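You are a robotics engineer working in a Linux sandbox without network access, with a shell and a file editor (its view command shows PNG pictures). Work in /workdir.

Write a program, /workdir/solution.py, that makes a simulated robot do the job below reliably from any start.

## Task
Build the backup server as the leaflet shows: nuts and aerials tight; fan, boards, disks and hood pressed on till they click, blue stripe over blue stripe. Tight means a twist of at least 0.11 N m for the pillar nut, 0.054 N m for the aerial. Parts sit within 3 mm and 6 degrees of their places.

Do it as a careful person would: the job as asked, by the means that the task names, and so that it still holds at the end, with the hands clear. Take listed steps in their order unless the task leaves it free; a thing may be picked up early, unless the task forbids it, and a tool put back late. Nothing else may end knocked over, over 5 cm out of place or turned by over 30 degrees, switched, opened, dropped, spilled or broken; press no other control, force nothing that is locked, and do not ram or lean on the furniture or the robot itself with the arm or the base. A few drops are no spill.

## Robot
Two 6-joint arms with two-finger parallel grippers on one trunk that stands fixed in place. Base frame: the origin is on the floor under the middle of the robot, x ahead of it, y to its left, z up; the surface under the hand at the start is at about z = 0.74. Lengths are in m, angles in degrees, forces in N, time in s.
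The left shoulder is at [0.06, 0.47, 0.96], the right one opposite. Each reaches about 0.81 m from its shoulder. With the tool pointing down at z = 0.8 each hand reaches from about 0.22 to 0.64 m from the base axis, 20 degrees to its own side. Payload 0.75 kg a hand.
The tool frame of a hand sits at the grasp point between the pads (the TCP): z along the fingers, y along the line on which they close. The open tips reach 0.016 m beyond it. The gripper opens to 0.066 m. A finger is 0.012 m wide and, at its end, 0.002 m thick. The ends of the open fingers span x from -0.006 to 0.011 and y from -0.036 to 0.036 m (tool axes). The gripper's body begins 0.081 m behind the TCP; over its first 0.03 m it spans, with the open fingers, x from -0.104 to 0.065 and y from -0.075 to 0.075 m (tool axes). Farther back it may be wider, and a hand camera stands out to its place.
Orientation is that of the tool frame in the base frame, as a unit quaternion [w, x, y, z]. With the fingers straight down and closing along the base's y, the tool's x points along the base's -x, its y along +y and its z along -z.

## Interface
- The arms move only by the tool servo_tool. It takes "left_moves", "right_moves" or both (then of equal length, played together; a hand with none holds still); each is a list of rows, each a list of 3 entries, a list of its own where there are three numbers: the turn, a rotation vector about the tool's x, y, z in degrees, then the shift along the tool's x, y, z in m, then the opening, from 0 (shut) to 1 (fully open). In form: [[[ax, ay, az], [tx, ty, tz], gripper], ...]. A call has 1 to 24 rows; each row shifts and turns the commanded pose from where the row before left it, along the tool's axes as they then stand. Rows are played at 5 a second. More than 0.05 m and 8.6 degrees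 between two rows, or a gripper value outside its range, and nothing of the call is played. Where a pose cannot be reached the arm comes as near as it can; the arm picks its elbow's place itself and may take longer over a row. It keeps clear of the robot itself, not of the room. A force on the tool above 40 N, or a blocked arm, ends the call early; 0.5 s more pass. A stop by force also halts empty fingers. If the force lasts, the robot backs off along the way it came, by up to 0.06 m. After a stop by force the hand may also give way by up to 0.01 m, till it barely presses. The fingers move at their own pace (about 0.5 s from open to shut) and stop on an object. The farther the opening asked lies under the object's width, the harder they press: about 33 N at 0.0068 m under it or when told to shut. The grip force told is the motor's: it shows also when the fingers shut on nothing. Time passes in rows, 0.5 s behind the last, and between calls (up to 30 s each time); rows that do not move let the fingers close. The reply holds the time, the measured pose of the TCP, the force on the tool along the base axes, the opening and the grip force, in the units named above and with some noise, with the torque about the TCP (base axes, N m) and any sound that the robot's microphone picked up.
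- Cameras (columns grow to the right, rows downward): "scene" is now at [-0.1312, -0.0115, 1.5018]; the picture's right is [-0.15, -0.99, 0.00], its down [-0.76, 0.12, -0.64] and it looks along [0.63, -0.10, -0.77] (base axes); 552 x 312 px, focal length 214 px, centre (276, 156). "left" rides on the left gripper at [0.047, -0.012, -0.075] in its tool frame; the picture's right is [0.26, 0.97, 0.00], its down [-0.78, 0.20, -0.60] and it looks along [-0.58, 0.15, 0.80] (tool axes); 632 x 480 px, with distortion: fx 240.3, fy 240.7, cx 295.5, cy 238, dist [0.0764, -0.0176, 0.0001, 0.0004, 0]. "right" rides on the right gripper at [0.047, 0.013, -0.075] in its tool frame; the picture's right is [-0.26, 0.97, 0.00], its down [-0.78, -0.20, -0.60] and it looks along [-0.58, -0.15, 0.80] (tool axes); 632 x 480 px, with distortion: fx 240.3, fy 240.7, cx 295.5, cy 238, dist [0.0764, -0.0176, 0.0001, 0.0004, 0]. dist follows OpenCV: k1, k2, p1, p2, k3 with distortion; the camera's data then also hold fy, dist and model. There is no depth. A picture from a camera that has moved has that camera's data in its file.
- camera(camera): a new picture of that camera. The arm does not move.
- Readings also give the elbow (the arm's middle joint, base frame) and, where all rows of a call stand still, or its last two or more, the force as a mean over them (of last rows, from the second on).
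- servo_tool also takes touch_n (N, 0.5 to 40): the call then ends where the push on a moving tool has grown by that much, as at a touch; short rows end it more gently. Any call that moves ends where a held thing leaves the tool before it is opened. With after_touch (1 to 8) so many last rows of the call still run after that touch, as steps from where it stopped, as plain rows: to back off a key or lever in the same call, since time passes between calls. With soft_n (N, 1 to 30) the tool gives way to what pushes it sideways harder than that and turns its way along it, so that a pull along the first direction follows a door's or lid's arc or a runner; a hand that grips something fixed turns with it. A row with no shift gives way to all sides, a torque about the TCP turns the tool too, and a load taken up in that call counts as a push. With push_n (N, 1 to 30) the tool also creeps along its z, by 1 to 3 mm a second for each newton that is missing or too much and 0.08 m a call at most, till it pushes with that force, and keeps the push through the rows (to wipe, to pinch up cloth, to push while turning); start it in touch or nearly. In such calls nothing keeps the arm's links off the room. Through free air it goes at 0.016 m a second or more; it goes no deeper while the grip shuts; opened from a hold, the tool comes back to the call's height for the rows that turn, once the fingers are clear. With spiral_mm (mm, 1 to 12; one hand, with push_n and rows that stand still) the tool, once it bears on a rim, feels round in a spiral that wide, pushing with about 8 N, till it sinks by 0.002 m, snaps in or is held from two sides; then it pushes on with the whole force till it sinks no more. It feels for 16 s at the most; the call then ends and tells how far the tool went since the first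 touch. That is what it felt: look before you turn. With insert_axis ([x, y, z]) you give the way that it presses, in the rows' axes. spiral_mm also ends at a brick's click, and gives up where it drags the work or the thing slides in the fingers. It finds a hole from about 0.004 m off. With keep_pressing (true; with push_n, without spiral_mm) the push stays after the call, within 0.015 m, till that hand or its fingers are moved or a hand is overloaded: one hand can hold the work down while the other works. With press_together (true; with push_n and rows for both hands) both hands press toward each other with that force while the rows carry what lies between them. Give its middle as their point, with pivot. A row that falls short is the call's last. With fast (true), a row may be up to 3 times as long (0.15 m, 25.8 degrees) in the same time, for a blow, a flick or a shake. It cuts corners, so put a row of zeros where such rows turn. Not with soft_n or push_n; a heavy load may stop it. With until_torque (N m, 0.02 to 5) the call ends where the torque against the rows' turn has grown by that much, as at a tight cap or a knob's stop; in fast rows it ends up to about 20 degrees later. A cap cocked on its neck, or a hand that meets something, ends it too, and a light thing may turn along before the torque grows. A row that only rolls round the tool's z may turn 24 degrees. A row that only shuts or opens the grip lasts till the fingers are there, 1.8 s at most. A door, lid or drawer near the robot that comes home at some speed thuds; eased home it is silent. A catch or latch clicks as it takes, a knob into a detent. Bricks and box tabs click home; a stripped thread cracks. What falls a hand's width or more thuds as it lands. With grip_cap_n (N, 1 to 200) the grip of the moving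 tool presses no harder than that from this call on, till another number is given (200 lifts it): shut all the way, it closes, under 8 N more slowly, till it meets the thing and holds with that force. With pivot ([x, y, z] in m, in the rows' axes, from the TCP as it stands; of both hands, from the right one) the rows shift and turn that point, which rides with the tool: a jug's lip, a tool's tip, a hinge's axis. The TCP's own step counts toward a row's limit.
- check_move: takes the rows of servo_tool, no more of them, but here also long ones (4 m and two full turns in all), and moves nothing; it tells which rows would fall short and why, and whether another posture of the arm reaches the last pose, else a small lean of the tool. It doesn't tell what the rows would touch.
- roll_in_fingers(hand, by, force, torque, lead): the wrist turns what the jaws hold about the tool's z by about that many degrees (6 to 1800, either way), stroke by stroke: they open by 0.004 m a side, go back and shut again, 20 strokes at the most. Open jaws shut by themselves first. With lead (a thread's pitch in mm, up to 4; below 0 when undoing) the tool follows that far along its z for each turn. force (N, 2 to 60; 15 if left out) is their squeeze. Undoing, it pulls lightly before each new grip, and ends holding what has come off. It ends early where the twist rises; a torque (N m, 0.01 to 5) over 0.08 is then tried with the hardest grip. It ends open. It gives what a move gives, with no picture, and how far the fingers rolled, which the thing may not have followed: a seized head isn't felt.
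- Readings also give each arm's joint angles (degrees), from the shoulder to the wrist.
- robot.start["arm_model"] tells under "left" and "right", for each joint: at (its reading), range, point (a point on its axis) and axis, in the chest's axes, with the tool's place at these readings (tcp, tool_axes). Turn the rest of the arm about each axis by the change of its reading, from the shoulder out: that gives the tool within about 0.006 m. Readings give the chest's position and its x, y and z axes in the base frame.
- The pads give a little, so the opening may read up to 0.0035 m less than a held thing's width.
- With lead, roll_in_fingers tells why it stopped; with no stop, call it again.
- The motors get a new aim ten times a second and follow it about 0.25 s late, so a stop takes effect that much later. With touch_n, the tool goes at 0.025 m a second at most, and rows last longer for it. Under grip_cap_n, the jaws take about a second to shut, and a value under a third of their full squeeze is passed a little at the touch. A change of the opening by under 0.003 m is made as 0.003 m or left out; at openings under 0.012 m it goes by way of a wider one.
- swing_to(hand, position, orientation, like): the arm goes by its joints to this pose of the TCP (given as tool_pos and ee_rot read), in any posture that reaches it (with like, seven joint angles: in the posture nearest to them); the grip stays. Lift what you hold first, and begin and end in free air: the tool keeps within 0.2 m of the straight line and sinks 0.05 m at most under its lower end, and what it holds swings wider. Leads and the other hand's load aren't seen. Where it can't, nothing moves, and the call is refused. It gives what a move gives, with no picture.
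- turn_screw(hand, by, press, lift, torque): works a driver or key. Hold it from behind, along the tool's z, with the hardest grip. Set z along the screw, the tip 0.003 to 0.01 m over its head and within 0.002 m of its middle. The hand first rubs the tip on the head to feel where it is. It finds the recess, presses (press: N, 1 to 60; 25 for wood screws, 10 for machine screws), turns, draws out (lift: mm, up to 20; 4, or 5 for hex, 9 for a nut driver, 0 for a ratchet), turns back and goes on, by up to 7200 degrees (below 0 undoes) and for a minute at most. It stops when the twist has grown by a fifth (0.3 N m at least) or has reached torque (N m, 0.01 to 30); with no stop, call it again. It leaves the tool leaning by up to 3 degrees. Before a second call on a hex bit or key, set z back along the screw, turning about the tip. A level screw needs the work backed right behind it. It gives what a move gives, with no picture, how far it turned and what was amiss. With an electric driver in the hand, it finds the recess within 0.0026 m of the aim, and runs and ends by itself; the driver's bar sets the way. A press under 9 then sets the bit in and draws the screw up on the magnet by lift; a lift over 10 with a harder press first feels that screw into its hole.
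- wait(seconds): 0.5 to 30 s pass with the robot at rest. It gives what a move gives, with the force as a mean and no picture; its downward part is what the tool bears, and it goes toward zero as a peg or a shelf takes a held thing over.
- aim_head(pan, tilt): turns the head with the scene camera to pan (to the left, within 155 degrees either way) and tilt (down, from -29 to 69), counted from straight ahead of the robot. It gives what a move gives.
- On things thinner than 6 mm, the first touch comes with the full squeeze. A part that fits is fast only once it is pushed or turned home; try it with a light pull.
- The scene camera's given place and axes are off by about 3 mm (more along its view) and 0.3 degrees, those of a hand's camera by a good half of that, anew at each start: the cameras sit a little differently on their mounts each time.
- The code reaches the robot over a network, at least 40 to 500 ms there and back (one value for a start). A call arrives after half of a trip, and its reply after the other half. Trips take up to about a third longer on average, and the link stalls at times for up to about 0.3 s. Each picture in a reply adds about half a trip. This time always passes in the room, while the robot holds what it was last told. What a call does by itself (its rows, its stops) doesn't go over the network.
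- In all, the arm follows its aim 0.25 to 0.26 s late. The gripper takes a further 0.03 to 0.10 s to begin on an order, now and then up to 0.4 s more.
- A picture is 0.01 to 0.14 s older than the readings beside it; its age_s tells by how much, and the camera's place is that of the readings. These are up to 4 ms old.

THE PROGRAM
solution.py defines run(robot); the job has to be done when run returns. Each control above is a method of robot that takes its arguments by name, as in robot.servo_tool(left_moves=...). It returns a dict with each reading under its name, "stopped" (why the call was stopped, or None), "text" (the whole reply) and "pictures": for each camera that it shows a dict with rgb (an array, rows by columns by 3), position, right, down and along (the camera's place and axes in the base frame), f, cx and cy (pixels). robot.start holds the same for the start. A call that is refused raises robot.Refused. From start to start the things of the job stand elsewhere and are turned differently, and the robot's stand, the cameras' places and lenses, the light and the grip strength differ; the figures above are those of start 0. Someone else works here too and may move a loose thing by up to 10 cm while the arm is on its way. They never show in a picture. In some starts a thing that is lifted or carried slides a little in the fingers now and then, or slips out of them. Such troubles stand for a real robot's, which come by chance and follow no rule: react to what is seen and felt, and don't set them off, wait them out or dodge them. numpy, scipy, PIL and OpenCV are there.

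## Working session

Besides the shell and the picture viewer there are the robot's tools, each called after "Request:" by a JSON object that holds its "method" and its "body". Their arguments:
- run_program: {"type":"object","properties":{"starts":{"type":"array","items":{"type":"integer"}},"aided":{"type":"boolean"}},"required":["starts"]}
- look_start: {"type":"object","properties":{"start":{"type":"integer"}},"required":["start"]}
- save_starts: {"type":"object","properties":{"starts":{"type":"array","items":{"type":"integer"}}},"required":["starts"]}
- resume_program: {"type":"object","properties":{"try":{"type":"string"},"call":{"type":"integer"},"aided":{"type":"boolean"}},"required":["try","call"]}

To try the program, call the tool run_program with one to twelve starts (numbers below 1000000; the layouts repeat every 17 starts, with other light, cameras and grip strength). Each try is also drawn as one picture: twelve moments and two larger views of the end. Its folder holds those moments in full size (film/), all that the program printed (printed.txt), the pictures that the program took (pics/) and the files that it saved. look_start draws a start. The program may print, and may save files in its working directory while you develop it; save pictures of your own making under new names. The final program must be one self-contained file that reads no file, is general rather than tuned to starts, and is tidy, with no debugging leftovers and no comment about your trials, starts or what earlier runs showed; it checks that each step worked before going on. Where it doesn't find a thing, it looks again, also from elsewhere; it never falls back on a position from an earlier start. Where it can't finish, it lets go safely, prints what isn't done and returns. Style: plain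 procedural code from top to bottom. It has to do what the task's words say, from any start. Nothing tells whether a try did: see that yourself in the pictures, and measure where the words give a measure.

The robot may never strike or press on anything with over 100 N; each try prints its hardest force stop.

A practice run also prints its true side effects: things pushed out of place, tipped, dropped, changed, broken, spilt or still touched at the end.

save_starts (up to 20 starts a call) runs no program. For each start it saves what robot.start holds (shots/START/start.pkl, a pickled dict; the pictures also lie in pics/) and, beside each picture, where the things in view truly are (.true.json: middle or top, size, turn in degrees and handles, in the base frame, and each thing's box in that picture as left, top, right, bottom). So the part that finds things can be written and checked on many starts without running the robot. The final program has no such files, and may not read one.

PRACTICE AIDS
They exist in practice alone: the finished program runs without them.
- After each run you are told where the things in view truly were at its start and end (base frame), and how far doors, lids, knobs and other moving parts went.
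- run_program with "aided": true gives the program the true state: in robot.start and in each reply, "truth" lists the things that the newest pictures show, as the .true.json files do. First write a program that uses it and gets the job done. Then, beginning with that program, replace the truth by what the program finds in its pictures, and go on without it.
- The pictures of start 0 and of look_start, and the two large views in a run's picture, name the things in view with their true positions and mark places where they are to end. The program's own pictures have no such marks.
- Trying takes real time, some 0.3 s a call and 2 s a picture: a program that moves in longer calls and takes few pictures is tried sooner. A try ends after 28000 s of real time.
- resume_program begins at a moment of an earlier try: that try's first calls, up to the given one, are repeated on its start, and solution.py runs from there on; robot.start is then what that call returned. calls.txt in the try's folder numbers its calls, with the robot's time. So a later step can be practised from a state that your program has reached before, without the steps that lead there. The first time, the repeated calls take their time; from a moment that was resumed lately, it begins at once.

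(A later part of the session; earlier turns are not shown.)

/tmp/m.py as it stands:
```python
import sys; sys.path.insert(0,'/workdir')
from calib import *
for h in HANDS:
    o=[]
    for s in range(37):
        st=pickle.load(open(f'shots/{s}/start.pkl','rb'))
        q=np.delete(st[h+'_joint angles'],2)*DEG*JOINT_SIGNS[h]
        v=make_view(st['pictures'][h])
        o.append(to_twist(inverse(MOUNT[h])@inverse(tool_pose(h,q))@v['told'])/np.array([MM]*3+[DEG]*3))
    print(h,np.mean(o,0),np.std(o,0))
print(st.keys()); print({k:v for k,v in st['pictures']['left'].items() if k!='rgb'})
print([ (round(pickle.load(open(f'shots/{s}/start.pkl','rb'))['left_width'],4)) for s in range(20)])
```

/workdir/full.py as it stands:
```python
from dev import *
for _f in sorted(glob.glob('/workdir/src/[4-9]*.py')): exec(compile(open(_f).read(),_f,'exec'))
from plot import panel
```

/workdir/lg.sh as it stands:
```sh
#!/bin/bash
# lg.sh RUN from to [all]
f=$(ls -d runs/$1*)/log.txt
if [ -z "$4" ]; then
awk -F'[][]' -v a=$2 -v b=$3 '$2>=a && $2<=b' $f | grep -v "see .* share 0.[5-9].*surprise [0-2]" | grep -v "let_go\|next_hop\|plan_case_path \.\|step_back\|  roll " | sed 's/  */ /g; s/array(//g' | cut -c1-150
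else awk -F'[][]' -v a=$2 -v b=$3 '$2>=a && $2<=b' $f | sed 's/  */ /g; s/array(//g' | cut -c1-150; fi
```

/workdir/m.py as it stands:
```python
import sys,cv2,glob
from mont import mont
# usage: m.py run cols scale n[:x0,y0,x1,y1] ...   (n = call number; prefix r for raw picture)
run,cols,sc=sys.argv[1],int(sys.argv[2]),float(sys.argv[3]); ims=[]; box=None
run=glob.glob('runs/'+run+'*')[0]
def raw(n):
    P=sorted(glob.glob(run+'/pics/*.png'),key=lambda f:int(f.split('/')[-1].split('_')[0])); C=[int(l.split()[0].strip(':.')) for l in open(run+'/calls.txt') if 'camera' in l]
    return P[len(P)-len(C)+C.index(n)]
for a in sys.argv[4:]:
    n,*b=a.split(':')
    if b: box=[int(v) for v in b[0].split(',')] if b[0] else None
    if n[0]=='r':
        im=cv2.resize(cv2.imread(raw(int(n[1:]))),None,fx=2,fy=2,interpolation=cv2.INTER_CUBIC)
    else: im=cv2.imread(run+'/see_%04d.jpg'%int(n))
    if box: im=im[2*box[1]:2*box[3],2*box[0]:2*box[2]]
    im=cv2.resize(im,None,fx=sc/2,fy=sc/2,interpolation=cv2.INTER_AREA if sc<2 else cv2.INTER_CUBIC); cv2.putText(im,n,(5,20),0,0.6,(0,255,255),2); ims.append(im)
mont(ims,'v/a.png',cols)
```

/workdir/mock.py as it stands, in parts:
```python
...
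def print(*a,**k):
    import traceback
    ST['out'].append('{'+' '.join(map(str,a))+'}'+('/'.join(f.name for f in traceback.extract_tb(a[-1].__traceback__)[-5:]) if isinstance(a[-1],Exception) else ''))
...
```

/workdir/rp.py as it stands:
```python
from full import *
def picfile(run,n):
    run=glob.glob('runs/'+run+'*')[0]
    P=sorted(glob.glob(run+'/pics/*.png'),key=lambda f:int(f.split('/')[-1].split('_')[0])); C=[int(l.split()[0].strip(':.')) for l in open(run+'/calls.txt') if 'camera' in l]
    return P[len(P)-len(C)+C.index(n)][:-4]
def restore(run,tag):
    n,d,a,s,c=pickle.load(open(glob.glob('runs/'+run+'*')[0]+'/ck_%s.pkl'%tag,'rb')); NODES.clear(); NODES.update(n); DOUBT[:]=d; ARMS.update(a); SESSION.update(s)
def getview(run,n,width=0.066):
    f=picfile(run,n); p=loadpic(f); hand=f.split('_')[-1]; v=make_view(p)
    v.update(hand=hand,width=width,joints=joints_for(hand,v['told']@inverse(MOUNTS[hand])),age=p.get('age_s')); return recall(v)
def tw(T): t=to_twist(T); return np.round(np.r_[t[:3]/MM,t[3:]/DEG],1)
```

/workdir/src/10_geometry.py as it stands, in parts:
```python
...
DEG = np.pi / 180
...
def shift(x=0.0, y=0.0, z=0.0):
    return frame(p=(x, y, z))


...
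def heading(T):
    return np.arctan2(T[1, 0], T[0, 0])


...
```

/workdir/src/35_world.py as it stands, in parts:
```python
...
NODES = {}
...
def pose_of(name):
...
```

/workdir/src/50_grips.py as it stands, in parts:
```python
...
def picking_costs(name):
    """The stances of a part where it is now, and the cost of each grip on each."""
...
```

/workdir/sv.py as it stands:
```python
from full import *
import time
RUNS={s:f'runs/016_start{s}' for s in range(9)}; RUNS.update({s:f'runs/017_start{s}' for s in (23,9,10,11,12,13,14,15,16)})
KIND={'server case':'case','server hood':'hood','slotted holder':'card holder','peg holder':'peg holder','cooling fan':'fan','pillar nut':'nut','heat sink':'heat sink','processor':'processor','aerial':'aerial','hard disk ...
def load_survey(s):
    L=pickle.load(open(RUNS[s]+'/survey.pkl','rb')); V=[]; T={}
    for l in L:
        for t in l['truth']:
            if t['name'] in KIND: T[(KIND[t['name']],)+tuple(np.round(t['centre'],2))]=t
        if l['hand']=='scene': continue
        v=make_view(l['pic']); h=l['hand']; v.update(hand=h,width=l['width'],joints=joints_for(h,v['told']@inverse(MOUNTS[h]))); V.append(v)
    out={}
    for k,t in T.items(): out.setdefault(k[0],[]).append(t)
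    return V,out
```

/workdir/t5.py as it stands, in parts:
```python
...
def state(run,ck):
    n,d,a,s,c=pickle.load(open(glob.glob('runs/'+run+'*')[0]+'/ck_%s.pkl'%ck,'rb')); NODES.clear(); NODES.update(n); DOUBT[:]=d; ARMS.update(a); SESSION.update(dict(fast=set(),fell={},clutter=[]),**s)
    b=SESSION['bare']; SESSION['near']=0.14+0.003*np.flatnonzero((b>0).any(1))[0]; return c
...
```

```bash
cd /workdir; for a in "192 165 181" "195 95 110" "200 110 124" "201 112 126" "193 495 536" "195 635 677"; do set -- $a; echo "== $1"; ./lg.sh 072_start$1 $2 $3 all | cut -c1-200; done
```

```text
== 192
[167] see peg holder True share 0.67 n 183 surprise 2.0 [-2.9 -1.2 0.4 -0. -0. 0.4]
[167] see processor True share 0.81 n 171 surprise 1.2 [ 0. -0.3 -0.4 -0.2 0.1 0. ]
[167] see nut 1 True share 0.54 n 45 surprise 0.9 [-0.4 -1.2 -0.4 0.1 0.2 -0.1]
[169] see peg holder True share 0.67 n 175 surprise 2.2 [-0.2 -0.6 0.1 0.2 -0.2 0. ]
[169] see processor True share 0.70 n 184 surprise 0.9 [-0. -0.2 -0. -0.1 0. 0. ]
[171] pick done 8s ('F [1. 0.9 3.4] T [-0.02 0.07 -0.09] w 36.4 sq 33', [ 0.6, 0. , -0.8, -0. , 0. , -0. ]))
[173] see processor True share 0.72 n 156 surprise 1.6 [-0.1 -1.1 -0.1 0.3 -0.1 0.2]
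[173] held processor [-0.6 -0.1 -1. -0.1 0.3 -0.2] true [0.415, -0.11, 0.793] yaw -96.0 tilt 1 est-true [ 4. -1. -1.]
[173] line_up right [-33 0 17 0 0] 0.006500000000000001 False
[178] see processor True share 0.66 n 105 surprise 1.7 [ 0.1 -0.1 0.5 -0.3 -0.1 0. ]
[178] see case True share 0.67 n 615 surprise 1.7 [-0. 0. 1.3 0.3 0.1 0. ]
[178] held processor [-0.4 -0. -1.4 -0.1 -0.1 -0.2] true [0.386, 0.049, 0.793] yaw 4.0 tilt 1 est-true [ 5. -1. -0.]
[180] see processor True share 0.70 n 118 surprise 0.9 [ 0.1 -0. 0.2 -0.2 -0.1 0.1]
[180] see case True share 0.64 n 502 surprise 1.9 [-0.5 0.2 0. 0. 0. -0. ]
[180] held processor [-0.3 -0. -1.5 -0.2 -0.3 -0.3] true [0.387, 0.05, 0.77] yaw 4.0 tilt 0 est-true [ 4. -0. -1.]
[180] PRINT Setback with the processor: the processor has slid between the pads
[180] CHECKPOINT setback2 call 180
[180] step_back
[181] set_down processor
[181] next_hop processor . .
[181] next_hop done 6s 
[181] put right [500 -66 740 -90 0]
== 195
[95] see peg holder True share 0.67 n 378 surprise 1.4 [ 0.7 0.7 1.2 0.1 -0.3 0.2]
[95] see processor True share 0.74 n 196 surprise 1.8 [ 0.5 -0.3 -0.4 -1.1 -0.1 -0.2]
[95] see nut 1 True share 0.64 n 87 surprise 1.3 [-0.3 -0.7 0.7 0.1 -1.7 0. ]
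[95] see nut 2 True share 0.66 n 64 surprise 1.8 [-1. -1. -0.2 -0.1 -0.2 0. ]
[97] see peg holder True share 0.71 n 352 surprise 1.2 [ 0. 0. -0.4 -0.1 0.1 -0. ]
[97] see processor True share 0.71 n 185 surprise 1.0 [ 0.2 -0.1 -0.1 -0.2 -0.1 -0. ]
[102] pick done 9s ('F [ 1.3 -1.9 2.9] T [ 0.04 0.01 -0.05] w 36.2 sq 33', [ 1.3, -0. , -1.2, 0. , -0.1, 0. ]))
[104] see processor True share 0.64 n 180 surprise 1.5 [0.2 0. 0.1 0.7 0.4 0. ]
[104] held processor [ 1.1 0.2 -1.2 0.4 0.6 -0. ] true [0.314, 0.026, 0.793] yaw -83.0 tilt 1 est-true [ 2. -2. -1.]
[104] line_up left [-33 0 17 0 0] 0.006500000000000001 False
[107] see processor True share 0.60 n 126 surprise 3.1 [-0. 0.2 0.8 -0.6 -0. 0.2]
[107] see case True share 0.71 n 761 surprise 0.8 [-0.3 0. 0.6 0.1 0.1 0. ]
[107] held processor [ 1.5 0.2 -1.9 0.4 0.2 -0.1] true [0.413, 0.095, 0.796] yaw 32.0 tilt 1 est-true [ 2. -2. -0.]
[109] see processor True share 0.66 n 144 surprise 1.5 [-0. 0.2 0.3 -0.3 -0. -0. ]
[109] see case True share 0.72 n 656 surprise 1.0 [ 0.2 -0.1 0.1 -0. 0. 0. ]
[109] held processor [ 1.7 0.2 -2.2 0.4 -0. -0.1] true [0.413, 0.093, 0.77] yaw 33.0 tilt 1 est-true [ 3. -2. -0.]
[109] PRINT Setback with the processor: the processor has slid between the pads
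[109] CHECKPOINT setback1 call 109
[109] step_back
[110] set_down processor
[110] next_hop processor . .
[110] next_hop done 4s 
[110] put left [308 162 740 45 0]
== 200
[110] see peg holder True share 0.63 n 136 surprise 1.1 [-0.2 1. 0.6 0.1 -0.2 -0.1]
[110] see processor True share 0.70 n 184 surprise 2.1 [-0.6 -0.3 -0.5 0.3 0.8 0.1]
[110] see nut 1 True share 0.68 n 45 surprise 0.5 [-0.3 -0.3 -0.1 -0. 0.1 0. ]
[112] see peg holder True share 0.60 n 139 surprise 1.5 [ 0.2 -0.1 -0.2 0.2 -0.1 0. ]
[112] see processor True share 0.72 n 186 surprise 1.1 [-0.1 -0.1 -0.2 -0.1 0.1 0.1]
[114] pick done 7s ('F [-2.6 4.3 3. ] T [-0.09 0. 0.04] w 36.3 sq 28', [ 1.1, 0. , -0.6, 0. , 0.1, 0. ]))
[116] see processor True share 0.67 n 138 surprise 2.0 [-1.1 -0.2 0.3 0.2 0.9 0. ]
[116] held processor [ 0.3 0.2 -0.9 0.2 -0.7 0. ] true [0.329, 0.008, 0.795] yaw -90.0 tilt 1 est-true [ 2. 2. -1.]
[116] line_up left [-33 0 17 0 0] 0.006500000000000001 False
[121] see processor True share 0.50 n 131 surprise 1.1 [ 0.1 -0.1 0.1 0. 0.3 0.1]
[121] see case True share 0.69 n 649 surprise 0.8 [-0.1 -0.2 0.8 -0.1 -0.1 -0. ]
[121] held processor [ 0.5 0.2 -1. 0.3 -1. -0.1] true [0.419, 0.089, 0.797] yaw 27.0 tilt 2 est-true [ 2. 0. -1.]
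[123] see processor True share 0.62 n 143 surprise 1.6 [0.3 0. 0.4 0.3 0.3 0. ]
[123] see case True share 0.63 n 624 surprise 1.0 [ 0. -0.3 0. -0. -0. -0.1]
[123] held processor [ 0.8 0.3 -1.3 0.5 -1.2 -0. ] true [0.417, 0.087, 0.77] yaw 26.0 tilt 2 est-true [ 2. 1. -1.]
[123] PRINT Setback with the processor: the processor has slid between the pads
[123] CHECKPOINT setback1 call 123
[123] step_back
[124] set_down processor
[124] next_hop processor . .
[124] next_hop done 8s 
[124] put left [308 162 740 15 0]
== 201
[113] see peg holder True share 0.65 n 120 surprise 0.8 [-0.8 -0.2 -0.1 0.1 -0.1 0.1]
[113] see processor True share 0.78 n 196 surprise 0.2 [ 0.1 0. -0. -0. -0.1 0.1]
[115] see peg holder True share 0.62 n 106 surprise 1.8 [ 0.1 -0.4 -0.1 0.1 -0.2 0. ]
[115] see processor True share 0.79 n 157 surprise 2.0 [-0.3 -0.1 0.2 0.2 0.4 0.1]
[118] pick done 8s ('F [ 1.7 2. -1.1] T [0. 0.02 0.07] w 36.3 sq 33', [-0.8, -0. , -0.6, -0. , -0.2, 0. ]))
[120] see processor True share 0.85 n 131 surprise 2.1 [ 0.2 0.3 0.2 0.3 1. -0.2]
[120] held processor [-0.3 -0.1 -0.9 0.3 -1.2 0.1] true [0.338, -0.113, 0.794] yaw -95.0 tilt 0 est-true [ 3. 5. -1.]
[120] line_up right [-33 0 17 0 0] 0.006500000000000001 False
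[123] see processor True share 0.63 n 114 surprise 1.1 [ 0.3 0. 0.2 0.1 -0. 0. ]
[123] see case True share 0.69 n 682 surprise 1.0 [ 0.8 0.9 0.1 0.2 -0. 0.1]
[123] held processor [-0.2 -0. -1.1 0.4 -1.1 0. ] true [0.385, 0.058, 0.794] yaw -106.0 tilt 2 est-true [ 2. 5. -0.]
[125] see processor True share 0.56 n 148 surprise 1.6 [ 0.5 -0. 0.3 -0. -0. -0. ]
[125] see case True share 0.62 n 641 surprise 1.2 [ 0.2 -0.3 -0.1 0. 0.1 0. ]
[125] held processor [ 0.2 -0. -1.5 0.3 -1.1 0. ] true [0.387, 0.056, 0.767] yaw -106.0 tilt 2 est-true [ 2. 4. -1.]
[125] PRINT Setback with the processor: the processor has slid between the pads
[125] CHECKPOINT setback1 call 125
[125] step_back
[126] set_down processor
[126] next_hop processor . .
[126] next_hop done 6s 
[126] put right [488 -66 740 180 0]
== 193
[495] see fan True share 0.69 n 181 surprise 0.8 [ 0.1 0.2 -0. -0. 0. -0. ]
[498] pick done 9s ('F [0.7 0.5 3.1] T [-0.04 0.16 0.01] w 45.0 sq 33', [-0.8, 0. , 0.4, -0. , 0.1, -0. ]))
[500] see fan True share 0.64 n 151 surprise 0.6 [-0. -0.4 -0.1 0.1 0. -0. ]
[500] held fan [-0.4 0. 0.5 -0. -0.1 0. ] true [0.35, 0.345, 0.776] yaw -89.0 tilt 0 est-true [ 5. -3. -0.]
[500] line_up left [ 0 0 22 0 0] 0.0066 False
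[505] see fan False share 0.20 n 156 surprise 7.0 [-0.1 -0.9 -1.8 -0.9 0.1 0.2]
[505] see fan False share 0.27 n 108 surprise 3.0 [ 0. -3.3 1.3 21.9 -0.1 0.2]
[505] see case True share 0.72 n 649 surprise 1.7 [-1.3 -1.4 0.1 -0.3 0.1 0.5]
[505] see heat sink True share 0.60 n 151 surprise 2.0 [ 0.5 0.3 -0.2 0.2 0.1 0.2]
[505] held fan [-0.4 0. 0.5 -0. -0.1 0. ] true [0.358, 0.066, 0.82] yaw -13.0 tilt 1 est-true [ 3. -4. 5.]
[507] see fan False share 0.29 n 155 surprise 3.2 [-0.2 -0.9 -0.5 0.1 0. 0.2]
[507] see fan False share 0.26 n 108 surprise 1.4 [-0.1 -2. -2.6 6.5 0.1 -0. ]
[507] see case True share 0.71 n 668 surprise 0.7 [-0.2 0. -0. 0. 0. -0. ]
[507] see heat sink True share 0.58 n 135 surprise 1.2 [ 0.1 0.1 -0. 0.2 -0. 0.1]
[507] held fan [-0.4 0. 0.5 -0. -0.1 0. ] true [0.357, 0.067, 0.797] yaw -12.0 tilt 0 est-true [ 3. -4. 5.]
[507] PRINT Setback with the fan: the fan has slid between the pads
[507] CHECKPOINT setback1 call 507
[507] step_back
[508] set_down fan
[508] next_hop fan . .
[508] next_hop done 6s 
[508] put left [500 102 740 75 0]
[511] see fan False share 0.25 n 154 surprise 4.8 [-0.4 -1.1 0.9 0.9 0. -0.1]
[511] see fan True share 0.63 n 155 surprise 1.5 [ 0. -0. -5.1 0. -0. 0.2]
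[511] held fan [-0.4 0. 5.6 -0. -0.1 -0.2] true [0.495, 0.108, 0.77] yaw -14.0 tilt 0 est-true [ 3. -5. -0.]
[515] let_go left .
[517] let_go done 1s F [-1.4 0.4 0.4] T [-0.02 -0.02 -0.02] w 55.8 sq 0
[519] see fan True share 0.65 n 174 surprise 0.8 [-0.1 -0.1 -0.6 -0.1 -0. 0.2]
[519] put done 12s F [ 7.1 -6.1 -1.9] T [-0.03 -0.05 -0.02] w 55.8 sq 0
[519] next_hop fan . .
[519] next_hop done 0s 
[519] pick left fan [501 99 740 75 0] lean -8 w 46 at [0. 0. 7.]
[523] see fan True share 0.74 n 146 surprise 0.6 [-0. 0.2 -0.1 0.1 0.1 -0.1]
[525] see fan True share 0.67 n 156 surprise 0.8 [-0.1 0.1 0.2 -0. 0. 0. ]
[528] pick done 7s ('F [-3.1 2.3 1. ] T [ 0.02 -0.02 0.06] w 45.0 sq 33', [-0.8, -0. , -0.7, 0. , -0.1, -0. ]))
[530] see fan True share 0.46 n 151 surprise 2.9 [-0.2 -0.3 -0.8 -2. 0.5 0.3]
[530] held fan [-1.3 0. 0.3 -0.4 1.8 -0.3] true [0.499, 0.102, 0.775] yaw -14.0 tilt 0 est-true [ 2. -4. -1.]
[530] line_up left [ 0 0 22 0 0] 0.0066 False
[533] see fan False share 0.11 n 130 surprise 3.6 [-0. -1. -0.1 -0.2 -0. -0. ]
[533] see fan False share 0.24 n 109 surprise 2.6 [-0. -4.7 8.1 7.2 0.1 -0. ]
[533] see case True share 0.75 n 606 surprise 1.1 [-0.6 -1. 0.1 -0.2 0. 0.1]
[533] see heat sink True share 0.72 n 136 surprise 1.4 [ 0.1 0.2 -0.3 -0.1 0.1 0. ]
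[533] held fan [-1.3 0. 0.3 -0.4 1.8 -0.3] true [0.357, 0.067, 0.822] yaw -13.0 tilt 4 est-true [ 1. -3. 6.]
[535] see fan False share 0.29 n 152 surprise 3.6 [-0.1 -1.3 0.3 -0.4 0.1 -0.1]
[535] see fan False share 0.22 n 111 surprise 1.9 [-0. -1. -3.5 13.1 0.2 -0.1]
[535] see case True share 0.75 n 638 surprise 1.0 [ 0.1 0.2 0.2 -0. 0. -0. ]
[535] see heat sink True share 0.72 n 121 surprise 0.4 [-0. 0. -0.1 0. -0. -0. ]
[535] held fan [-1.3 0. 0.3 -0.4 1.8 -0.3] true [0.357, 0.068, 0.795] yaw -13.0 tilt 4 est-true [ 2. -3. 6.]
[535] PRINT Setback with the fan: the fan has slid between the pads
[535] CHECKPOINT setback2 call 535
[535] step_back
[536] set_down fan
[536] next_hop fan . .
[536] next_hop done 5s 
[536] put left [500 102 740 75 0]
== 195
[635] see fan True share 0.65 n 177 surprise 0.6 [ 0.4 0.6 0.1 0.1 -0.1 -0.1]
[637] see fan True share 0.66 n 179 surprise 0.7 [ 0.1 0.1 -0.1 -0. -0. -0. ]
[639] pick done 8s ('F [1.6 0.3 4.6] T [-0.02 0.03 -0.01] w 44.7 sq 33', [ 0.1, 0. , -0.7, 0. , 0.1, -0. ]))
[641] see fan True share 0.47 n 154 surprise 0.6 [-0. -0.2 -0.1 0. -0.2 -0. ]
[641] held fan [ 0.3 0.1 -0.6 0.2 0.1 -0. ] true [0.461, 0.282, 0.775] yaw -166.0 tilt 0 est-true [ 1. -2. -0.]
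[641] line_up left [ 0 0 22 0 0] 0.0066 False
[645] see fan False share 0.10 n 147 surprise 4.1 [-0. -1. -0.3 0.4 -0. 0.1]
[645] see fan False share 0.36 n 155 surprise 1.5 [-0. 0.2 -5.8 1.7 0.1 0.1]
[645] see case True share 0.72 n 702 surprise 2.8 [-1.7 3. -0. 0.2 0.1 -0.6]
[645] see heat sink True share 0.70 n 193 surprise 2.4 [ 0.5 0.5 -0.4 -0.1 0.3 0. ]
[645] held fan [ 0.3 0.1 -0.6 0.2 0.1 -0. ] true [0.392, 0.117, 0.821] yaw 19.0 tilt 1 est-true [ 3. -4. 6.]
[647] see fan False share 0.26 n 146 surprise 5.2 [ 0.1 -0.8 -1.3 1.4 0.2 0.1]
[647] see fan False share 0.29 n 101 surprise 2.2 [ 0. -3.3 1. 15.3 -0.1 -0.1]
[647] see case True share 0.72 n 680 surprise 0.9 [-0.2 0. 0.1 -0.1 0. -0. ]
[647] see heat sink True share 0.56 n 146 surprise 1.5 [ 0.1 0.2 -0.2 0.1 0. -0. ]
[647] held fan [ 0.3 0.1 -0.6 0.2 0.1 -0. ] true [0.39, 0.118, 0.795] yaw 20.0 tilt 1 est-true [ 3. -4. 6.]
[647] PRINT Setback with the fan: the fan has slid between the pads
[647] CHECKPOINT setback4 call 647
[647] step_back
[648] set_down fan
[648] next_hop fan . .
[648] next_hop done 5s 
[648] put left [380 258 740 0 0]
[652] see fan False share 0.51 n 153 surprise 10.5 [-0. -0.2 -4.9 -0.5 -0. 0.1]
[652] see fan True share 0.60 n 154 surprise 1.5 [-0.1 0.1 -5.7 1.2 0. 0.1]
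[652] held fan [ 0.5 0.1 5.1 0.2 -1.1 -0.1] true [0.378, 0.257, 0.771] yaw 180.0 tilt 1 est-true [ 1. -2. -1.]
[654] let_go left .
[656] let_go done 1s F [ 2.4 -0.7 -0.4] T [0.01 0.05 0.05] w 55.7 sq 0
[658] see fan True share 0.66 n 176 surprise 0.6 [-0.5 0.2 -0.4 -0. -0. 0.1]
[658] put done 13s F [-0.3 -0.4 -3.8] T [-0.03 -0.11 0.02] w 55.7 sq 0
[658] next_hop fan . .
[658] next_hop done 0s 
[658] pick left fan [380 258 740 0 0] lean 0 w 46 at [0. 0. 7.]
[663] see fan True share 0.65 n 179 surprise 0.7 [ 0.4 -1. -0.2 -0.1 -0. -0. ]
[665] see fan True share 0.65 n 183 surprise 0.6 [ 0.1 0.1 0.2 0. 0. -0. ]
[668] pick done 9s ('F [ 3.5 -2.1 0.6] T [0.06 0.04 0.02] w 44.7 sq 33', [ 0. , 0. , -0.1, 0. , -0. , 0. ]))
[670] see fan True share 0.54 n 148 surprise 0.8 [ 0.1 -0.4 -0.2 -0.1 -0.1 -0. ]
[670] held fan [-0.3 0. 0. -0.1 -0.1 0. ] true [0.378, 0.259, 0.776] yaw 180.0 tilt 0 est-true [ 1. -2. -1.]
[670] line_up left [ 0 0 22 0 0] 0.0066 False
[674] see fan False share 0.11 n 151 surprise 3.2 [ 0.1 0.9 -0.3 -0.1 -0. 0. ]
[674] see fan False share 0.28 n 110 surprise 2.2 [ -0. 3.9 -0.3 -14.2 0.1 0.1]
[674] see case True share 0.70 n 854 surprise 1.6 [-0.8 1.9 0.1 0.1 0. -0.2]
[674] see heat sink True share 0.68 n 163 surprise 1.3 [ 0.1 0.1 -0. -0.1 0.2 0.1]
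[674] held fan [-0.3 0. 0. -0.1 -0.1 0. ] true [0.391, 0.117, 0.822] yaw 19.0 tilt 0 est-true [ 3. -3. 5.]
[676] see fan False share 0.31 n 148 surprise 7.0 [ 0. 1.8 -1.4 2.1 0.1 -0. ]
[676] see fan False share 0.38 n 101 surprise 2.2 [ 0. 1.7 -2.8 -15.2 -0. 0.2]
[676] see case True share 0.61 n 775 surprise 1.2 [-0.2 0.3 -0.2 -0.1 0.1 -0. ]
[676] see heat sink True share 0.58 n 141 surprise 0.7 [ 0.1 0. -0. -0. 0. 0. ]
[676] held fan [-0.3 0. 0. -0.1 -0.1 0. ] true [0.39, 0.118, 0.796] yaw 19.0 tilt 0 est-true [ 2. -3. 4.]
[676] PRINT Setback with the fan: the fan has slid between the pads
[676] CHECKPOINT setback5 call 676
[676] step_back
[677] set_down fan
[677] next_hop fan . .
[677] next_hop done 5s 
[677] put left [380 258 740 0 0]
```

```bash
cd /workdir; ./lg.sh 072_start200 333 560 | grep -v "see \|held" | cut -c1-170 | head -90; cat src/50_grips.py
```

```text
[333] BUILT nut 1 True calls 117 real 131 true [0.423, 0.054, 0.783] yaw -139.0 tilt 0 est-true [5. 0. 0.]
[333] CHECKPOINT done nut 1 call 333
[333] PRINT Setback with the nut 2: no grip leads the nut 2 to its seat
[333] CHECKPOINT setback3 call 333
[360] find_small nut 2 .
[360] find_small done 1s (None, [629., 45., 746.]), np.float64(0.07), 'true [0.64, 0.035, 0.747] yaw -137.0 tilt 82 est-true [ 4. 2. -0.]')
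[360] plan_case_path done 3s 
[360] draw_case .
[360] pick left case [441 110 740 20 0] lean 0 w 16 at [45. 0. 22.]
[369] pick done 10s ('F [-1.2 0.7 -2.5] T [-0.12 -0.29 -0.02] w 16.1 sq 28', [ 0.2, 0. , 0.4, -0. , -0. , -0. ]))
[371] carrying [444.7 103.1 740.3 28.9 -0.3 0.1] [ 0. 0.1 -0.1 -0.3 -0.8 0.6] load 5.0 F [-9.5 6.5 0.1] T [-0.13 -0.18 -0.31] w 16.1 sq 28 true [0.441
[373] carrying [446.4 103.9 740.7 29.7 -0.3 0.1] [ 0. 0.1 -0.1 -0.1 -0.6 0.4] load 5.0 F [ 5.6 -5.5 -5.4] T [ 0.21 0.06 -0.11] w 16.1 sq 28 true [0.44
[378] draw_case done 23s ([ 1.5, -3.2, -0. , -0. , 0. , 0.4]), 'true [0.443, 0.102, 0.757] yaw 30.0 tilt 0 est-true [4. 2. 0.]')
[378] PRINT Setback with the nut 2: no grip leads the nut 2 to its seat
[378] CHECKPOINT setback4 call 378
[405] find_small nut 2 .
[405] find_small done 1s (None, [628., 45., 746.]), np.float64(0.04), 'true [0.64, 0.035, 0.747] yaw -137.0 tilt 82 est-true [3. 2. 0.]')
[405] PRINT Setback with the nut 2: no grip leads the nut 2 to its seat
[405] CHECKPOINT setback5 call 405
[432] find_small nut 2 .
[432] find_small done 1s (None, [628., 45., 746.]), np.float64(0.05), 'true [0.64, 0.035, 0.747] yaw -137.0 tilt 82 est-true [3. 2. 0.]')
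[432] plan_case_path done 3s 
[432] draw_case .
[432] pick left case [447 105 740 30 0] lean 0 w 16 at [45. 0. 22.]
[441] pick done 10s ('F [-5.8 4.9 1.1] T [-0.04 -0.25 -0.07] w 16.1 sq 28', [ 0.1, 0. , -0.4, -0. , 0.1, 0. ]))
[443] carrying [447.6 97.7 743.4 34.6 0.6 0.1] [ 0.2 0. -0.6 -0.5 -0.1 -0. ] load 5.0 F [ 6.5 -5.4 -11.4] T [ 0.22 -0.29 -0.06] w 16.1 sq 28 true [0.4
[445] carrying [444.8 98.5 742. 34.8 0.5 0.5] [ 0.2 0. -0.6 -0.5 -0.1 -0.1] load 5.0 F [ 9.3 -5.9 -10. ] T [ 0.21 -0.25 -0.04] w 16.1 sq 28 true [0.44
[450] draw_case done 23s ([ 1. , -3.2, 0. , 0. , 0. , -0.3]), 'true [0.44, 0.097, 0.757] yaw 35.0 tilt 0 est-true [4. 2. 0.]')
[450] PRINT Setback with the nut 2: no grip leads the nut 2 to its seat
[450] CHECKPOINT setback6 call 450
[477] find_small nut 2 .
[477] find_small done 1s (None, [629., 45., 746.]), np.float64(0.06), 'true [0.64, 0.035, 0.747] yaw -137.0 tilt 82 est-true [ 4. 2. -0.]')
[477] PRINT Setback with the nut 2: no grip leads the nut 2 to its seat
[477] CHECKPOINT setback7 call 477
[504] find_small nut 2 .
[504] find_small done 1s (None, [628., 45., 746.]), np.float64(0.07), 'true [0.64, 0.035, 0.747] yaw -137.0 tilt 82 est-true [3. 2. 0.]')
[504] plan_case_path done 3s 
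[504] draw_case .
[504] pick left case [445 100 740 35 0] lean 0 w 16 at [45. 0. 22.]
[512] pick done 9s ('F [ 3.6 -2.5 7.1] T [ 0.43 0.07 -0.05] w 16.1 sq 28', [-1.1, 0. , -0.8, -0. , -0.2, -0. ]))
[514] carrying [451.2 106.1 740.2 26.2 -0.1 -0. ] [-1. 0. -1.2 -0.6 -0.5 -0.7] load 5.0 F [-3.3 1.8 -3.7] T [0.13 0.17 0.14] w 16.1 sq 28 true [0.447,
[516] carrying [451.3 106.1 740.6 26. 0.1 -0. ] [-0.9 0. -1.2 -0.6 -0.5 -0.7] load 5.0 F [ 7.5 -6.3 -11.3] T [ 0.01 -0.23 0.09] w 16.1 sq 28 true [0.4
[521] draw_case done 22s ([ 1.8, 0.6, 0. , 0. , 0. , -0.9]), 'true [0.447, 0.104, 0.757] yaw 26.0 tilt 0 est-true [4. 2. 0.]')
[521] pick left nut 2 [628 45 746 -99 86] lean -127 w 9 at [ 0. 0. 12.]
[532] pick done 10s ('F [-2.8 1.7 2.8] T [ 0.02 0.11 -0.04] w 9.0 sq 28', [ 1.2, -0. , 0. , -0. , 0.3, -0. ]))
[534] put left [332 178 744 90 82]
[544] put done 15s F [ 4.1 -5.8 -3.8] T [-0.07 -0.06 0.04] w 24.8 sq 0
[544] pick left nut 2 [331 177 747 92 84] lean -44 w 15 at [ 0. 0. 28.]
[556] pick done 16s ('F [ 1.3 -0.2 0.8] T [0.01 0.05 0.01] w 14.6 sq 28', [-0.8, 0. , -0. , 0. , 0.1, 0. ]))
[558] put left [332 198 740 45 0]


# ---------------------------------------------------------------- ways to hold the parts

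LEANS = (0, -8, 8, -16, 16, -24, 24, -32, 32, -40, 40)


def pinch(point, axis, width, depth, leans=LEANS, cost=0.0, play=5, fits=32, tip=TIP):
    """Grips at a point of a part (mm) that close along an axis and lean about it, the tips `depth` beyond the point.

    With a lean of up to `fits` degrees, a grip also serves to fit the part.
    """
    grips = []
    for lean in leans:
        for side in SIDES:
            along = turn(axis, lean * DEG) @ (X if axis is Z else -Z)
            pads = frame(np.array([np.cross(side * axis, along), side * axis, along]).T, np.array(point) * MM)
            reach = depth - 4 * abs(np.sin(lean * DEG)) * (fits > 0)
            grips.append(dict(pads=pads, pose=pads @ frame(p=reach * MM * Z - tip), width=width * MM, lean=lean,
                              opening=min(width + 2 * play, 66) * MM, cost=cost, fits=abs(lean) <= fits and axis is not Z))
    return grips


GRIPS = {
    "processor": [grip for axis in (X, Y) for grip in pinch((0, 0, 2.5), axis, 38, 2.2, LEANS[:7])],
    "heat sink": (pinch((0, 0, 14), X, 46.2, 8) + pinch((0, 0, 18), X, 46.2, 4, cost=0.3, play=3)
                  + pinch((0, 0, 23), Y, 51, 6, LEANS[:7], cost=0.8, fits=-1)),
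    "fan": [grip for axis in (X, Y) for grip in pinch((0, 0, 7), axis, 46, 4.5)],
    "nut": (pinch((0, 0, 29), Y, 14.8, 5.5, (0,), fits=0, tip=TIP * Z)
            + pinch((0, 0, 28), Y, 14.8, 4, (-38, -44, -52, -67, -82, -97, -112, -127), fits=0)
            + pinch((0, 0, 28), Y, 14.8, 3, (-33, -44, -82, -120, -131), cost=0.3, play=11, fits=0)
            + pinch((0, 0, 28), Y, 14.8, 3, (-60, -82, -104), cost=0.3, play=2.5, fits=0)
            + pinch((0, 0, 14), Y, 9, 3, (-67, -82, -97), cost=0.3, play=4, fits=0)
            + pinch((0, 0, 12), Y, 9, 1, (-37, -52, -112, -127), cost=0.6, play=8, fits=0)
            + pinch((0, 0, 17), Z, 33.6, 2.5, (0,), cost=0.5, play=4, fits=0)
            + pinch((0, 0, 17), Z, 33.6, 0.5, (-45, -25, 25, 45), cost=0.8, fits=0)),
    "wireless card": pinch((0, 0, 25), Y, 4, 9, play=4),
    "memory": pinch((0, 0, 24), X, 4, 9, play=3.5),
    "disk": pinch((0, 0, 60), X, 10, 10, play=4),
    "hood": [grip for x in (0, -20, 20) for grip in pinch((x, 0, 96), Y, 14, 8, LEANS + (-48, 48), abs(x) / 50, fits=48)],
    "aerial": (pinch((0, 0, 16), Y, 13.6, 7, (0,), play=9, fits=0, tip=TIP * Z)
               + pinch((0, 0, 14), Y, 13.6, 6, (-20, -30, -40, -50), cost=0.3, play=7, fits=50)
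               + pinch((0, 0, 55), Y, 10, 2.5, (-45, -68, -92, -115), fits=0)),
    "peg holder": pinch((-87, 0, 19), Y, 24, 2.5, LEANS[:5], play=4),
    "case": (pinch((45, 0, 21.5), X, 15.8, 7, play=4) + pinch((13, 0, 16.5), X, 9.56, 3, cost=0.3)
             + pinch((77, 0, 23.5), X, 15.8, 6, cost=0.7, play=3.5) + pinch((-79, 0, 16.5), X, 9.56, 3, cost=1.5, play=3.5)
             + [grip for y in (-68.6, 68.6) for grip in pinch((0, y, 17.5), Y, 2, 4, cost=1.5, play=4)]
             + pinch((0, 0, 106.4), Y, 14, 8)),
}
WEIGHTS = {"hood": 2.0, "heat sink": 0.5, "disk": 0.8}
# How far the hand must be able to go straight up from a part on its seat (mm).
HEADROOM = {"hood": 50, "disk": 22, "aerial": 60}


def spins(count):
    return spin(Z, np.arange(count) * 2 * np.pi / count)


def stances(name):
    """The poses that a part may be taken to have when it is gripped, and what each costs.

    A rod looks the same when it is spun, and a lying one swings into line between the closing pads.
    """
    pose = pose_of(name)
    if kind_of(name) not in RODS or holder_of(name):
        return pose[None], np.zeros(1)
    if abs(pose[2, 2]) > 0.9:
        return pose @ spins(24), np.zeros(24)
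    pose = pose @ spin(Z, np.arctan2(pose[2, 1], pose[2, 0]) + np.pi)
    head = shift(*apply(pose, 0.65 * shape_of(name)["high"] * Z))
    roll, skew = np.array([(roll, skew) for roll in (0, -11, 11, -22, 22) for skew in (0, -12, 12, -24, 24, -36, 36)]).T
    return head @ spin(Z, skew * DEG) @ inverse(head) @ pose @ spin(Z, roll * DEG), np.abs(roll) / 40 + np.abs(skew) / 40


def picking_costs(name):
    """The stances of a part where it is now, and the cost of each grip on each."""
    poses, extra = stances(name)
    if holder_of(name):
        return poses, np.array([[[0 if held_by(hand) == name and ARMS[hand]["grip"] is grip else np.inf
                                  for grip in GRIPS[kind_of(name)]] for hand in HANDS]])
    costs = grip_costs(name, poses) + extra[:, None, None]
    for i, grip in enumerate(GRIPS[kind_of(name)] if kind_of(name) in RODS else ()):
        fingers = np.einsum("sij,bj->sbi", inverse(pose_of(name)) @ poses @ grip["pose"], hand_points(grip["opening"]))
        beside = norm((inverse(pose_of(name)) @ poses @ grip["pads"])[:, :2, 3]) > 7 * MM
        costs[beside | (shape_gaps(shape_of(name), fingers[..., :3], 1).min(1) < 2 * MM), :, i] = np.inf
    return poses, costs


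def hand_points(width):
    return hand_balls(width) * (1, 1, 1, 0) + (0, 0, 0, 1)


def seat_of(name):
    """Where a part belongs; where what takes it is not in place yet, where it will belong."""
    base, seat = SEATS[name]
    return (pose_of(base) if base == "case" or in_place(base) else seat_of(base)) @ seat


def seat_turns(name):
    """The turns about its own axis with which a part fits its seat."""
    return spins({"heat sink": 2, "fan": 4, "nut": 24, "aerial": 24}.get(kind_of(name), 1))


def ease(hand, tools):
    """What it costs a hand to work at these poses: more when it leans or is near a limit, and endless beyond."""
    room = joint_room(readings_for(hand, tools))
    give = norm(within_reach(hand, tools)[..., :3, 2] - tools[..., :3, 2]) / DEG
    return np.where(room > 0, 0.9 * (1 - tools[..., 2, 2] ** 2) + 0.4 * np.maximum(1 - room / (12 * DEG), 0) ** 2 + 0.4 * give, np.inf)


def grip_costs(name, poses, wanted=True, headroom=10):
    """The cost of each grip of each hand on a part at each of these poses; endless where it is not to be had."""
    grips = GRIPS[kind_of(name)]
    tools = poses[:, None] @ np.array([grip["pose"] for grip in grips])
    costs = np.stack([np.maximum(ease(hand, tools), ease(hand, above(tools, headroom * MM))) for hand in HANDS], 1)
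    costs += [grip["cost"] for grip in grips] + np.where(wanted, 0, np.inf)
    for i, grip in enumerate(grips):
        balls = hand_balls(grip["opening"])
        live = np.flatnonzero(np.isfinite(costs[:, :, i]).any(1))
        lowest = (tools[live, i, 2, :3] @ balls[:, :3].T - balls[:, 3]).min(1, initial=1) + tools[live, i, 2, 3]
        costs[live[lowest < TABLE_Z - 1.5 * MM], :, i] = np.inf
        live = live[lowest >= TABLE_Z - 1.5 * MM]
        gaps = clearance(tools[live, i], balls, [name], table=False, enough=4 * MM)
        costs[live, :, i] += np.where(gaps > -1 * MM, 0.5 * (1 - gaps / (4 * MM)) ** 2, np.inf)[:, None]
    return costs


def unblocked(name):
    """For each grip on a thing, whether what rides on the thing leaves room for it."""
    return np.array([clearance(pose_of(name) @ grip["pose"], hand_balls(grip["opening"]), table=False) > -1.5 * MM
                     for grip in GRIPS[kind_of(name)]])


def fitting_costs(name):
    kind = kind_of(name)
    return grip_costs(name, seat_of(name) @ seat_turns(name), [grip["fits"] for grip in GRIPS[kind]], HEADROOM.get(kind, 10))


# ---------------------------------------------------------------- planning a part's way to its seat

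def room_map(but, overhang=0.0):
    """For each cell of the table, how far it is from the edges and from all things but these."""
    taken = np.any([covered(name, 0) for name in THINGS if name in NODES and not any(rides_on(name, b) for b in but)], axis=0)
    return np.minimum(SESSION["bare"] + overhang * (SESSION["bare"] > 0), distance_from(taken) - CELL / 2)


def footprint_room(name, poses, room):
    """The least value of a map of the table under a thing, at each of these poses."""
    shape = shape_of(name)
    steps = [np.linspace(low, high, 2 + int((high - low) / 0.022)) for low, high in zip(shape["low"], shape["high"])]
    steps[2] = steps[2][:1] if poses[..., 2, 2].min(initial=1) > 0.99 else steps[2]
    least = np.full(poses.shape[:-2], np.inf)
    for point in np.stack(np.meshgrid(*steps), -1).reshape(-1, 3):
        cell = np.clip(np.round((poses[..., :2, :3] @ point + poses[..., :2, 3] - CELLS[0, 0]) / CELL), 0, np.array(room.shape) - 1)
        least = np.minimum(least, room[cell[..., 0].astype(int), cell[..., 1].astype(int)])
    return least


def resting_places(name, room):
    """Free places for a part, as poses by spot and by turn, and what each costs."""
    rests = [np.eye(4)] + ([LYING["nut"]] if kind_of(name) == "nut" else [])
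    spots = CELLS[::4, ::4][room[::4, ::4] > 0.012]
    spots = spots[np.argsort(-np.minimum(footprint_room(name, frame(p=np.c_[spots, 0 * spots[:, 0]])[:, None] @ spins(8), room).max(1), 0.05)
                             + 0.1 * np.abs(spots[:, 1]))]
    chosen = []
    for spot in spots:
        if all(norm(spot - taken) > 0.02 + 0.1 * abs(spot[1]) for taken in chosen) and len(chosen) < 70:
            chosen.append(spot)
    poses = np.array([shift(*spot, TABLE_Z) @ spins(24) @ rest for spot in chosen for rest in rests])
    gaps = footprint_room(name, poses, room)
    return poses, np.where(gaps > 0.008, 1 + 0.5 * np.maximum(1 - gaps / 0.03, 0) ** 2, np.inf)


def next_hop(name, fitting, room=None):
    """The first hop of the best way to the seat: the part's stance, the hand, the grip and where to leave it.

    That last is None where this grip serves to fit the part. With `room` given, the part is left within it in any case.
    """
    grips, fitting = GRIPS[kind_of(name)], fitting.min(0)
    starts, now = picking_costs(name)
    direct = togo = fitting + (0 if room is None else np.inf)
    if (now + togo).min() > 1.3 and kind_of(name) not in EDGE_ON:
        poses, tolls = resting_places(name, room_map([name]) if room is None else room)
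        tolls += norm(poses[..., :2, 3] - pose_of(name)[:2, 3])
        spins_freely = (kind_of(name) in RODS) & (poses[:, :, 2, 2] > 0.9)
        wanted = np.isfinite(tolls).reshape(-1, 1, 1) & ([grip["cost"] == 0 or grip["fits"] for grip in grips] | np.isfinite(now).any((0, 1)))
        costs = grip_costs(name, poses.reshape(-1, 4, 4), wanted).reshape(*tolls.shape, *fitting.shape)
        togo = fitting
        for _ in range(4):
            onward = np.minimum((costs + togo).min((2, 3)), np.inf if room is None else 9)
            onward = np.where(spins_freely, onward.min(1, keepdims=True), onward)
            via = (costs + (onward + tolls)[..., None, None]).reshape(-1, *fitting.shape)
            togo = np.minimum(fitting, via.min(0))
        togo = np.minimum(direct, via.min(0))
    if not np.isfinite(now.min()):
        SESSION["astray"].add(name)
    if not np.isfinite((now + togo).min()):
        raise OutOfReach("no grip leads the " + name + " to its seat")
    stance, hand, grip = np.unravel_index((now + togo).argmin(), now.shape)
    target = None if togo[hand, grip] == direct[hand, grip] else poses.reshape(-1, 4, 4)[via[:, hand, grip].argmin()]
    return starts[stance], HANDS[hand], grips[grip], target
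```

```bash
cd /workdir; cat t5.py; cat > t20.py <<'E'
exec(open('t5.py').read())
import sys
for ck in ('setback3','setback5','setback7'):
    state('072_start200',ck)
    print(ck, np.round(pose_of('case')[:3,3],3), heading(pose_of('case'))/DEG, np.round(pose_of('nut 2')[:3,3],3), pose_of('nut 2')[:3,2].round(2))
    def rep():
        p,c=picking_costs('nut 2'); print('  min',c.min(), 'finite',np.isfinite(c).sum())
    rep()
    here=NODES['case']['pose'].copy(); NODES['case']['pose']=shift(0,0,-1)@here; rep(); NODES['case']['pose']=here
    hood=NODES['hood']['pose'].copy(); NODES['hood']['pose']=shift(0,0,-1)@hood; rep(); 
    NODES['case']['pose']=shift(0,0,-1)@here; rep(); NODES['case']['pose']=here; NODES['hood']['pose']=hood
E
python3 t20.py; python3 m.py 072_start200 2 1 4 2>/dev/null; ls runs/072_start200/film | head -20
```

```text
import sys,glob,pickle
from full import *
from rp import picfile
from sv import loadpic
np.set_printoptions(precision=1,suppress=True,linewidth=200)
def state(run,ck):
    n,d,a,s,c=pickle.load(open(glob.glob('runs/'+run+'*')[0]+'/ck_%s.pkl'%ck,'rb')); NODES.clear(); NODES.update(n); DOUBT[:]=d; ARMS.update(a); SESSION.update(dict(fast=set(),fell={},clutter=[]),**s)
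    b=SESSION['bare']; SESSION['near']=0.14+0.003*np.flatnonzero((b>0).any(1))[0]; return c
def view_at(run,c):
    f=picfile(run,c); h=f.split('_')[-1].split('.')[0]
    v=make_view(loadpic(f.replace('.png',''))); v.update(hand=h,width=ARMS[h]['width'],joints=joints_for(h,v['told']@inverse(MOUNTS[h]))); return recall(v)
if __name__=='__main__':
  for run,ck,name in (('047_start51','setback1','case'),('047_start51','setback2','case'),('047_start54','setback2','case'),('047_start54','setback6','hood')):
    c=state(run,ck); v=view_at(run,c); f=fit_thing(v,name); print(run,c,name,'%.2f'%f['share'],len(f['edges']['points']),f['twist']/np.r_[[MM]*3,[DEG]*3],np.sqrt(np.diag(np.linalg.inv(f['told']+f['trust'])))/np.r_[[MM]*3,[DEG]*3])
    if name=='case':
        notice(v,'case'); f=fit_thing(v,'hood',slip('right' if holder_of('hood')=='right' else 'left',1.5,2)); print('   hood','%.2f'%f['share'],len(f['edges']['points']),f['twist']/np.r_[[MM]*3,[DEG]*3])
047_start51 661 case 0.50 229 [ 0.9  2.9  1.6  0.4 -0.  -0.3] [0.2 0.3 0.4 0.3 0.2 0.2]
   hood 0.49 309 [-0.5  0.8  1.8  0.9 -0.3 -0. ]
047_start51 681 case 0.50 236 [ 0.5  3.5  1.7  0.4  0.1 -0.1] [0.2 0.3 0.4 0.3 0.2 0.2]
   hood 0.48 317 [-0.1  1.   1.8  0.7 -0.4 -0. ]
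047_start54 666 case 0.75 148 [-0.1  0.5 -0.5  0.2 -0.1 -0. ] [0.1 0.2 0.5 0.2 0.2 0.1]
   hood 0.62 302 [ 0.7  0.9 -0.  -0.  -0.  -0.2]
047_start54 780 hood 0.65 286 [ 0.9 -0.   1.  -1.  -0.5 -0.5] [0.2 0.4 0.4 0.2 0.2 0.1]
setback3 [0.4 0.1 0.7] 21.289991508578797 [0.6 0.  0.7] [ 0.9 -0.5  0.1]
  min inf finite 0
  min 1.9500309290570204 finite 1
  min inf finite 0
  min 1.9500309290570204 finite 1
setback5 [0.4 0.1 0.7] 29.75890557068102 [0.6 0.  0.7] [ 0.9 -0.5  0. ]
  min inf finite 0
  min inf finite 0
  min inf finite 0
  min inf finite 0
setback7 [0.4 0.1 0.7] 34.939763650495 [0.6 0.  0.7] [ 0.9 -0.5  0.1]
  min inf finite 0
  min 1.9573504004358535 finite 1
  min inf finite 0
  min 1.9573504004358535 finite 1
00_0s.png
01_47s.png
02_116s.png
03_189s.png
04_299s.png
05_467s.png
06_762s.png
07_940s.png
08_1164s.png
09_1434s.png
10_1766s.png
11_2112s.png
```

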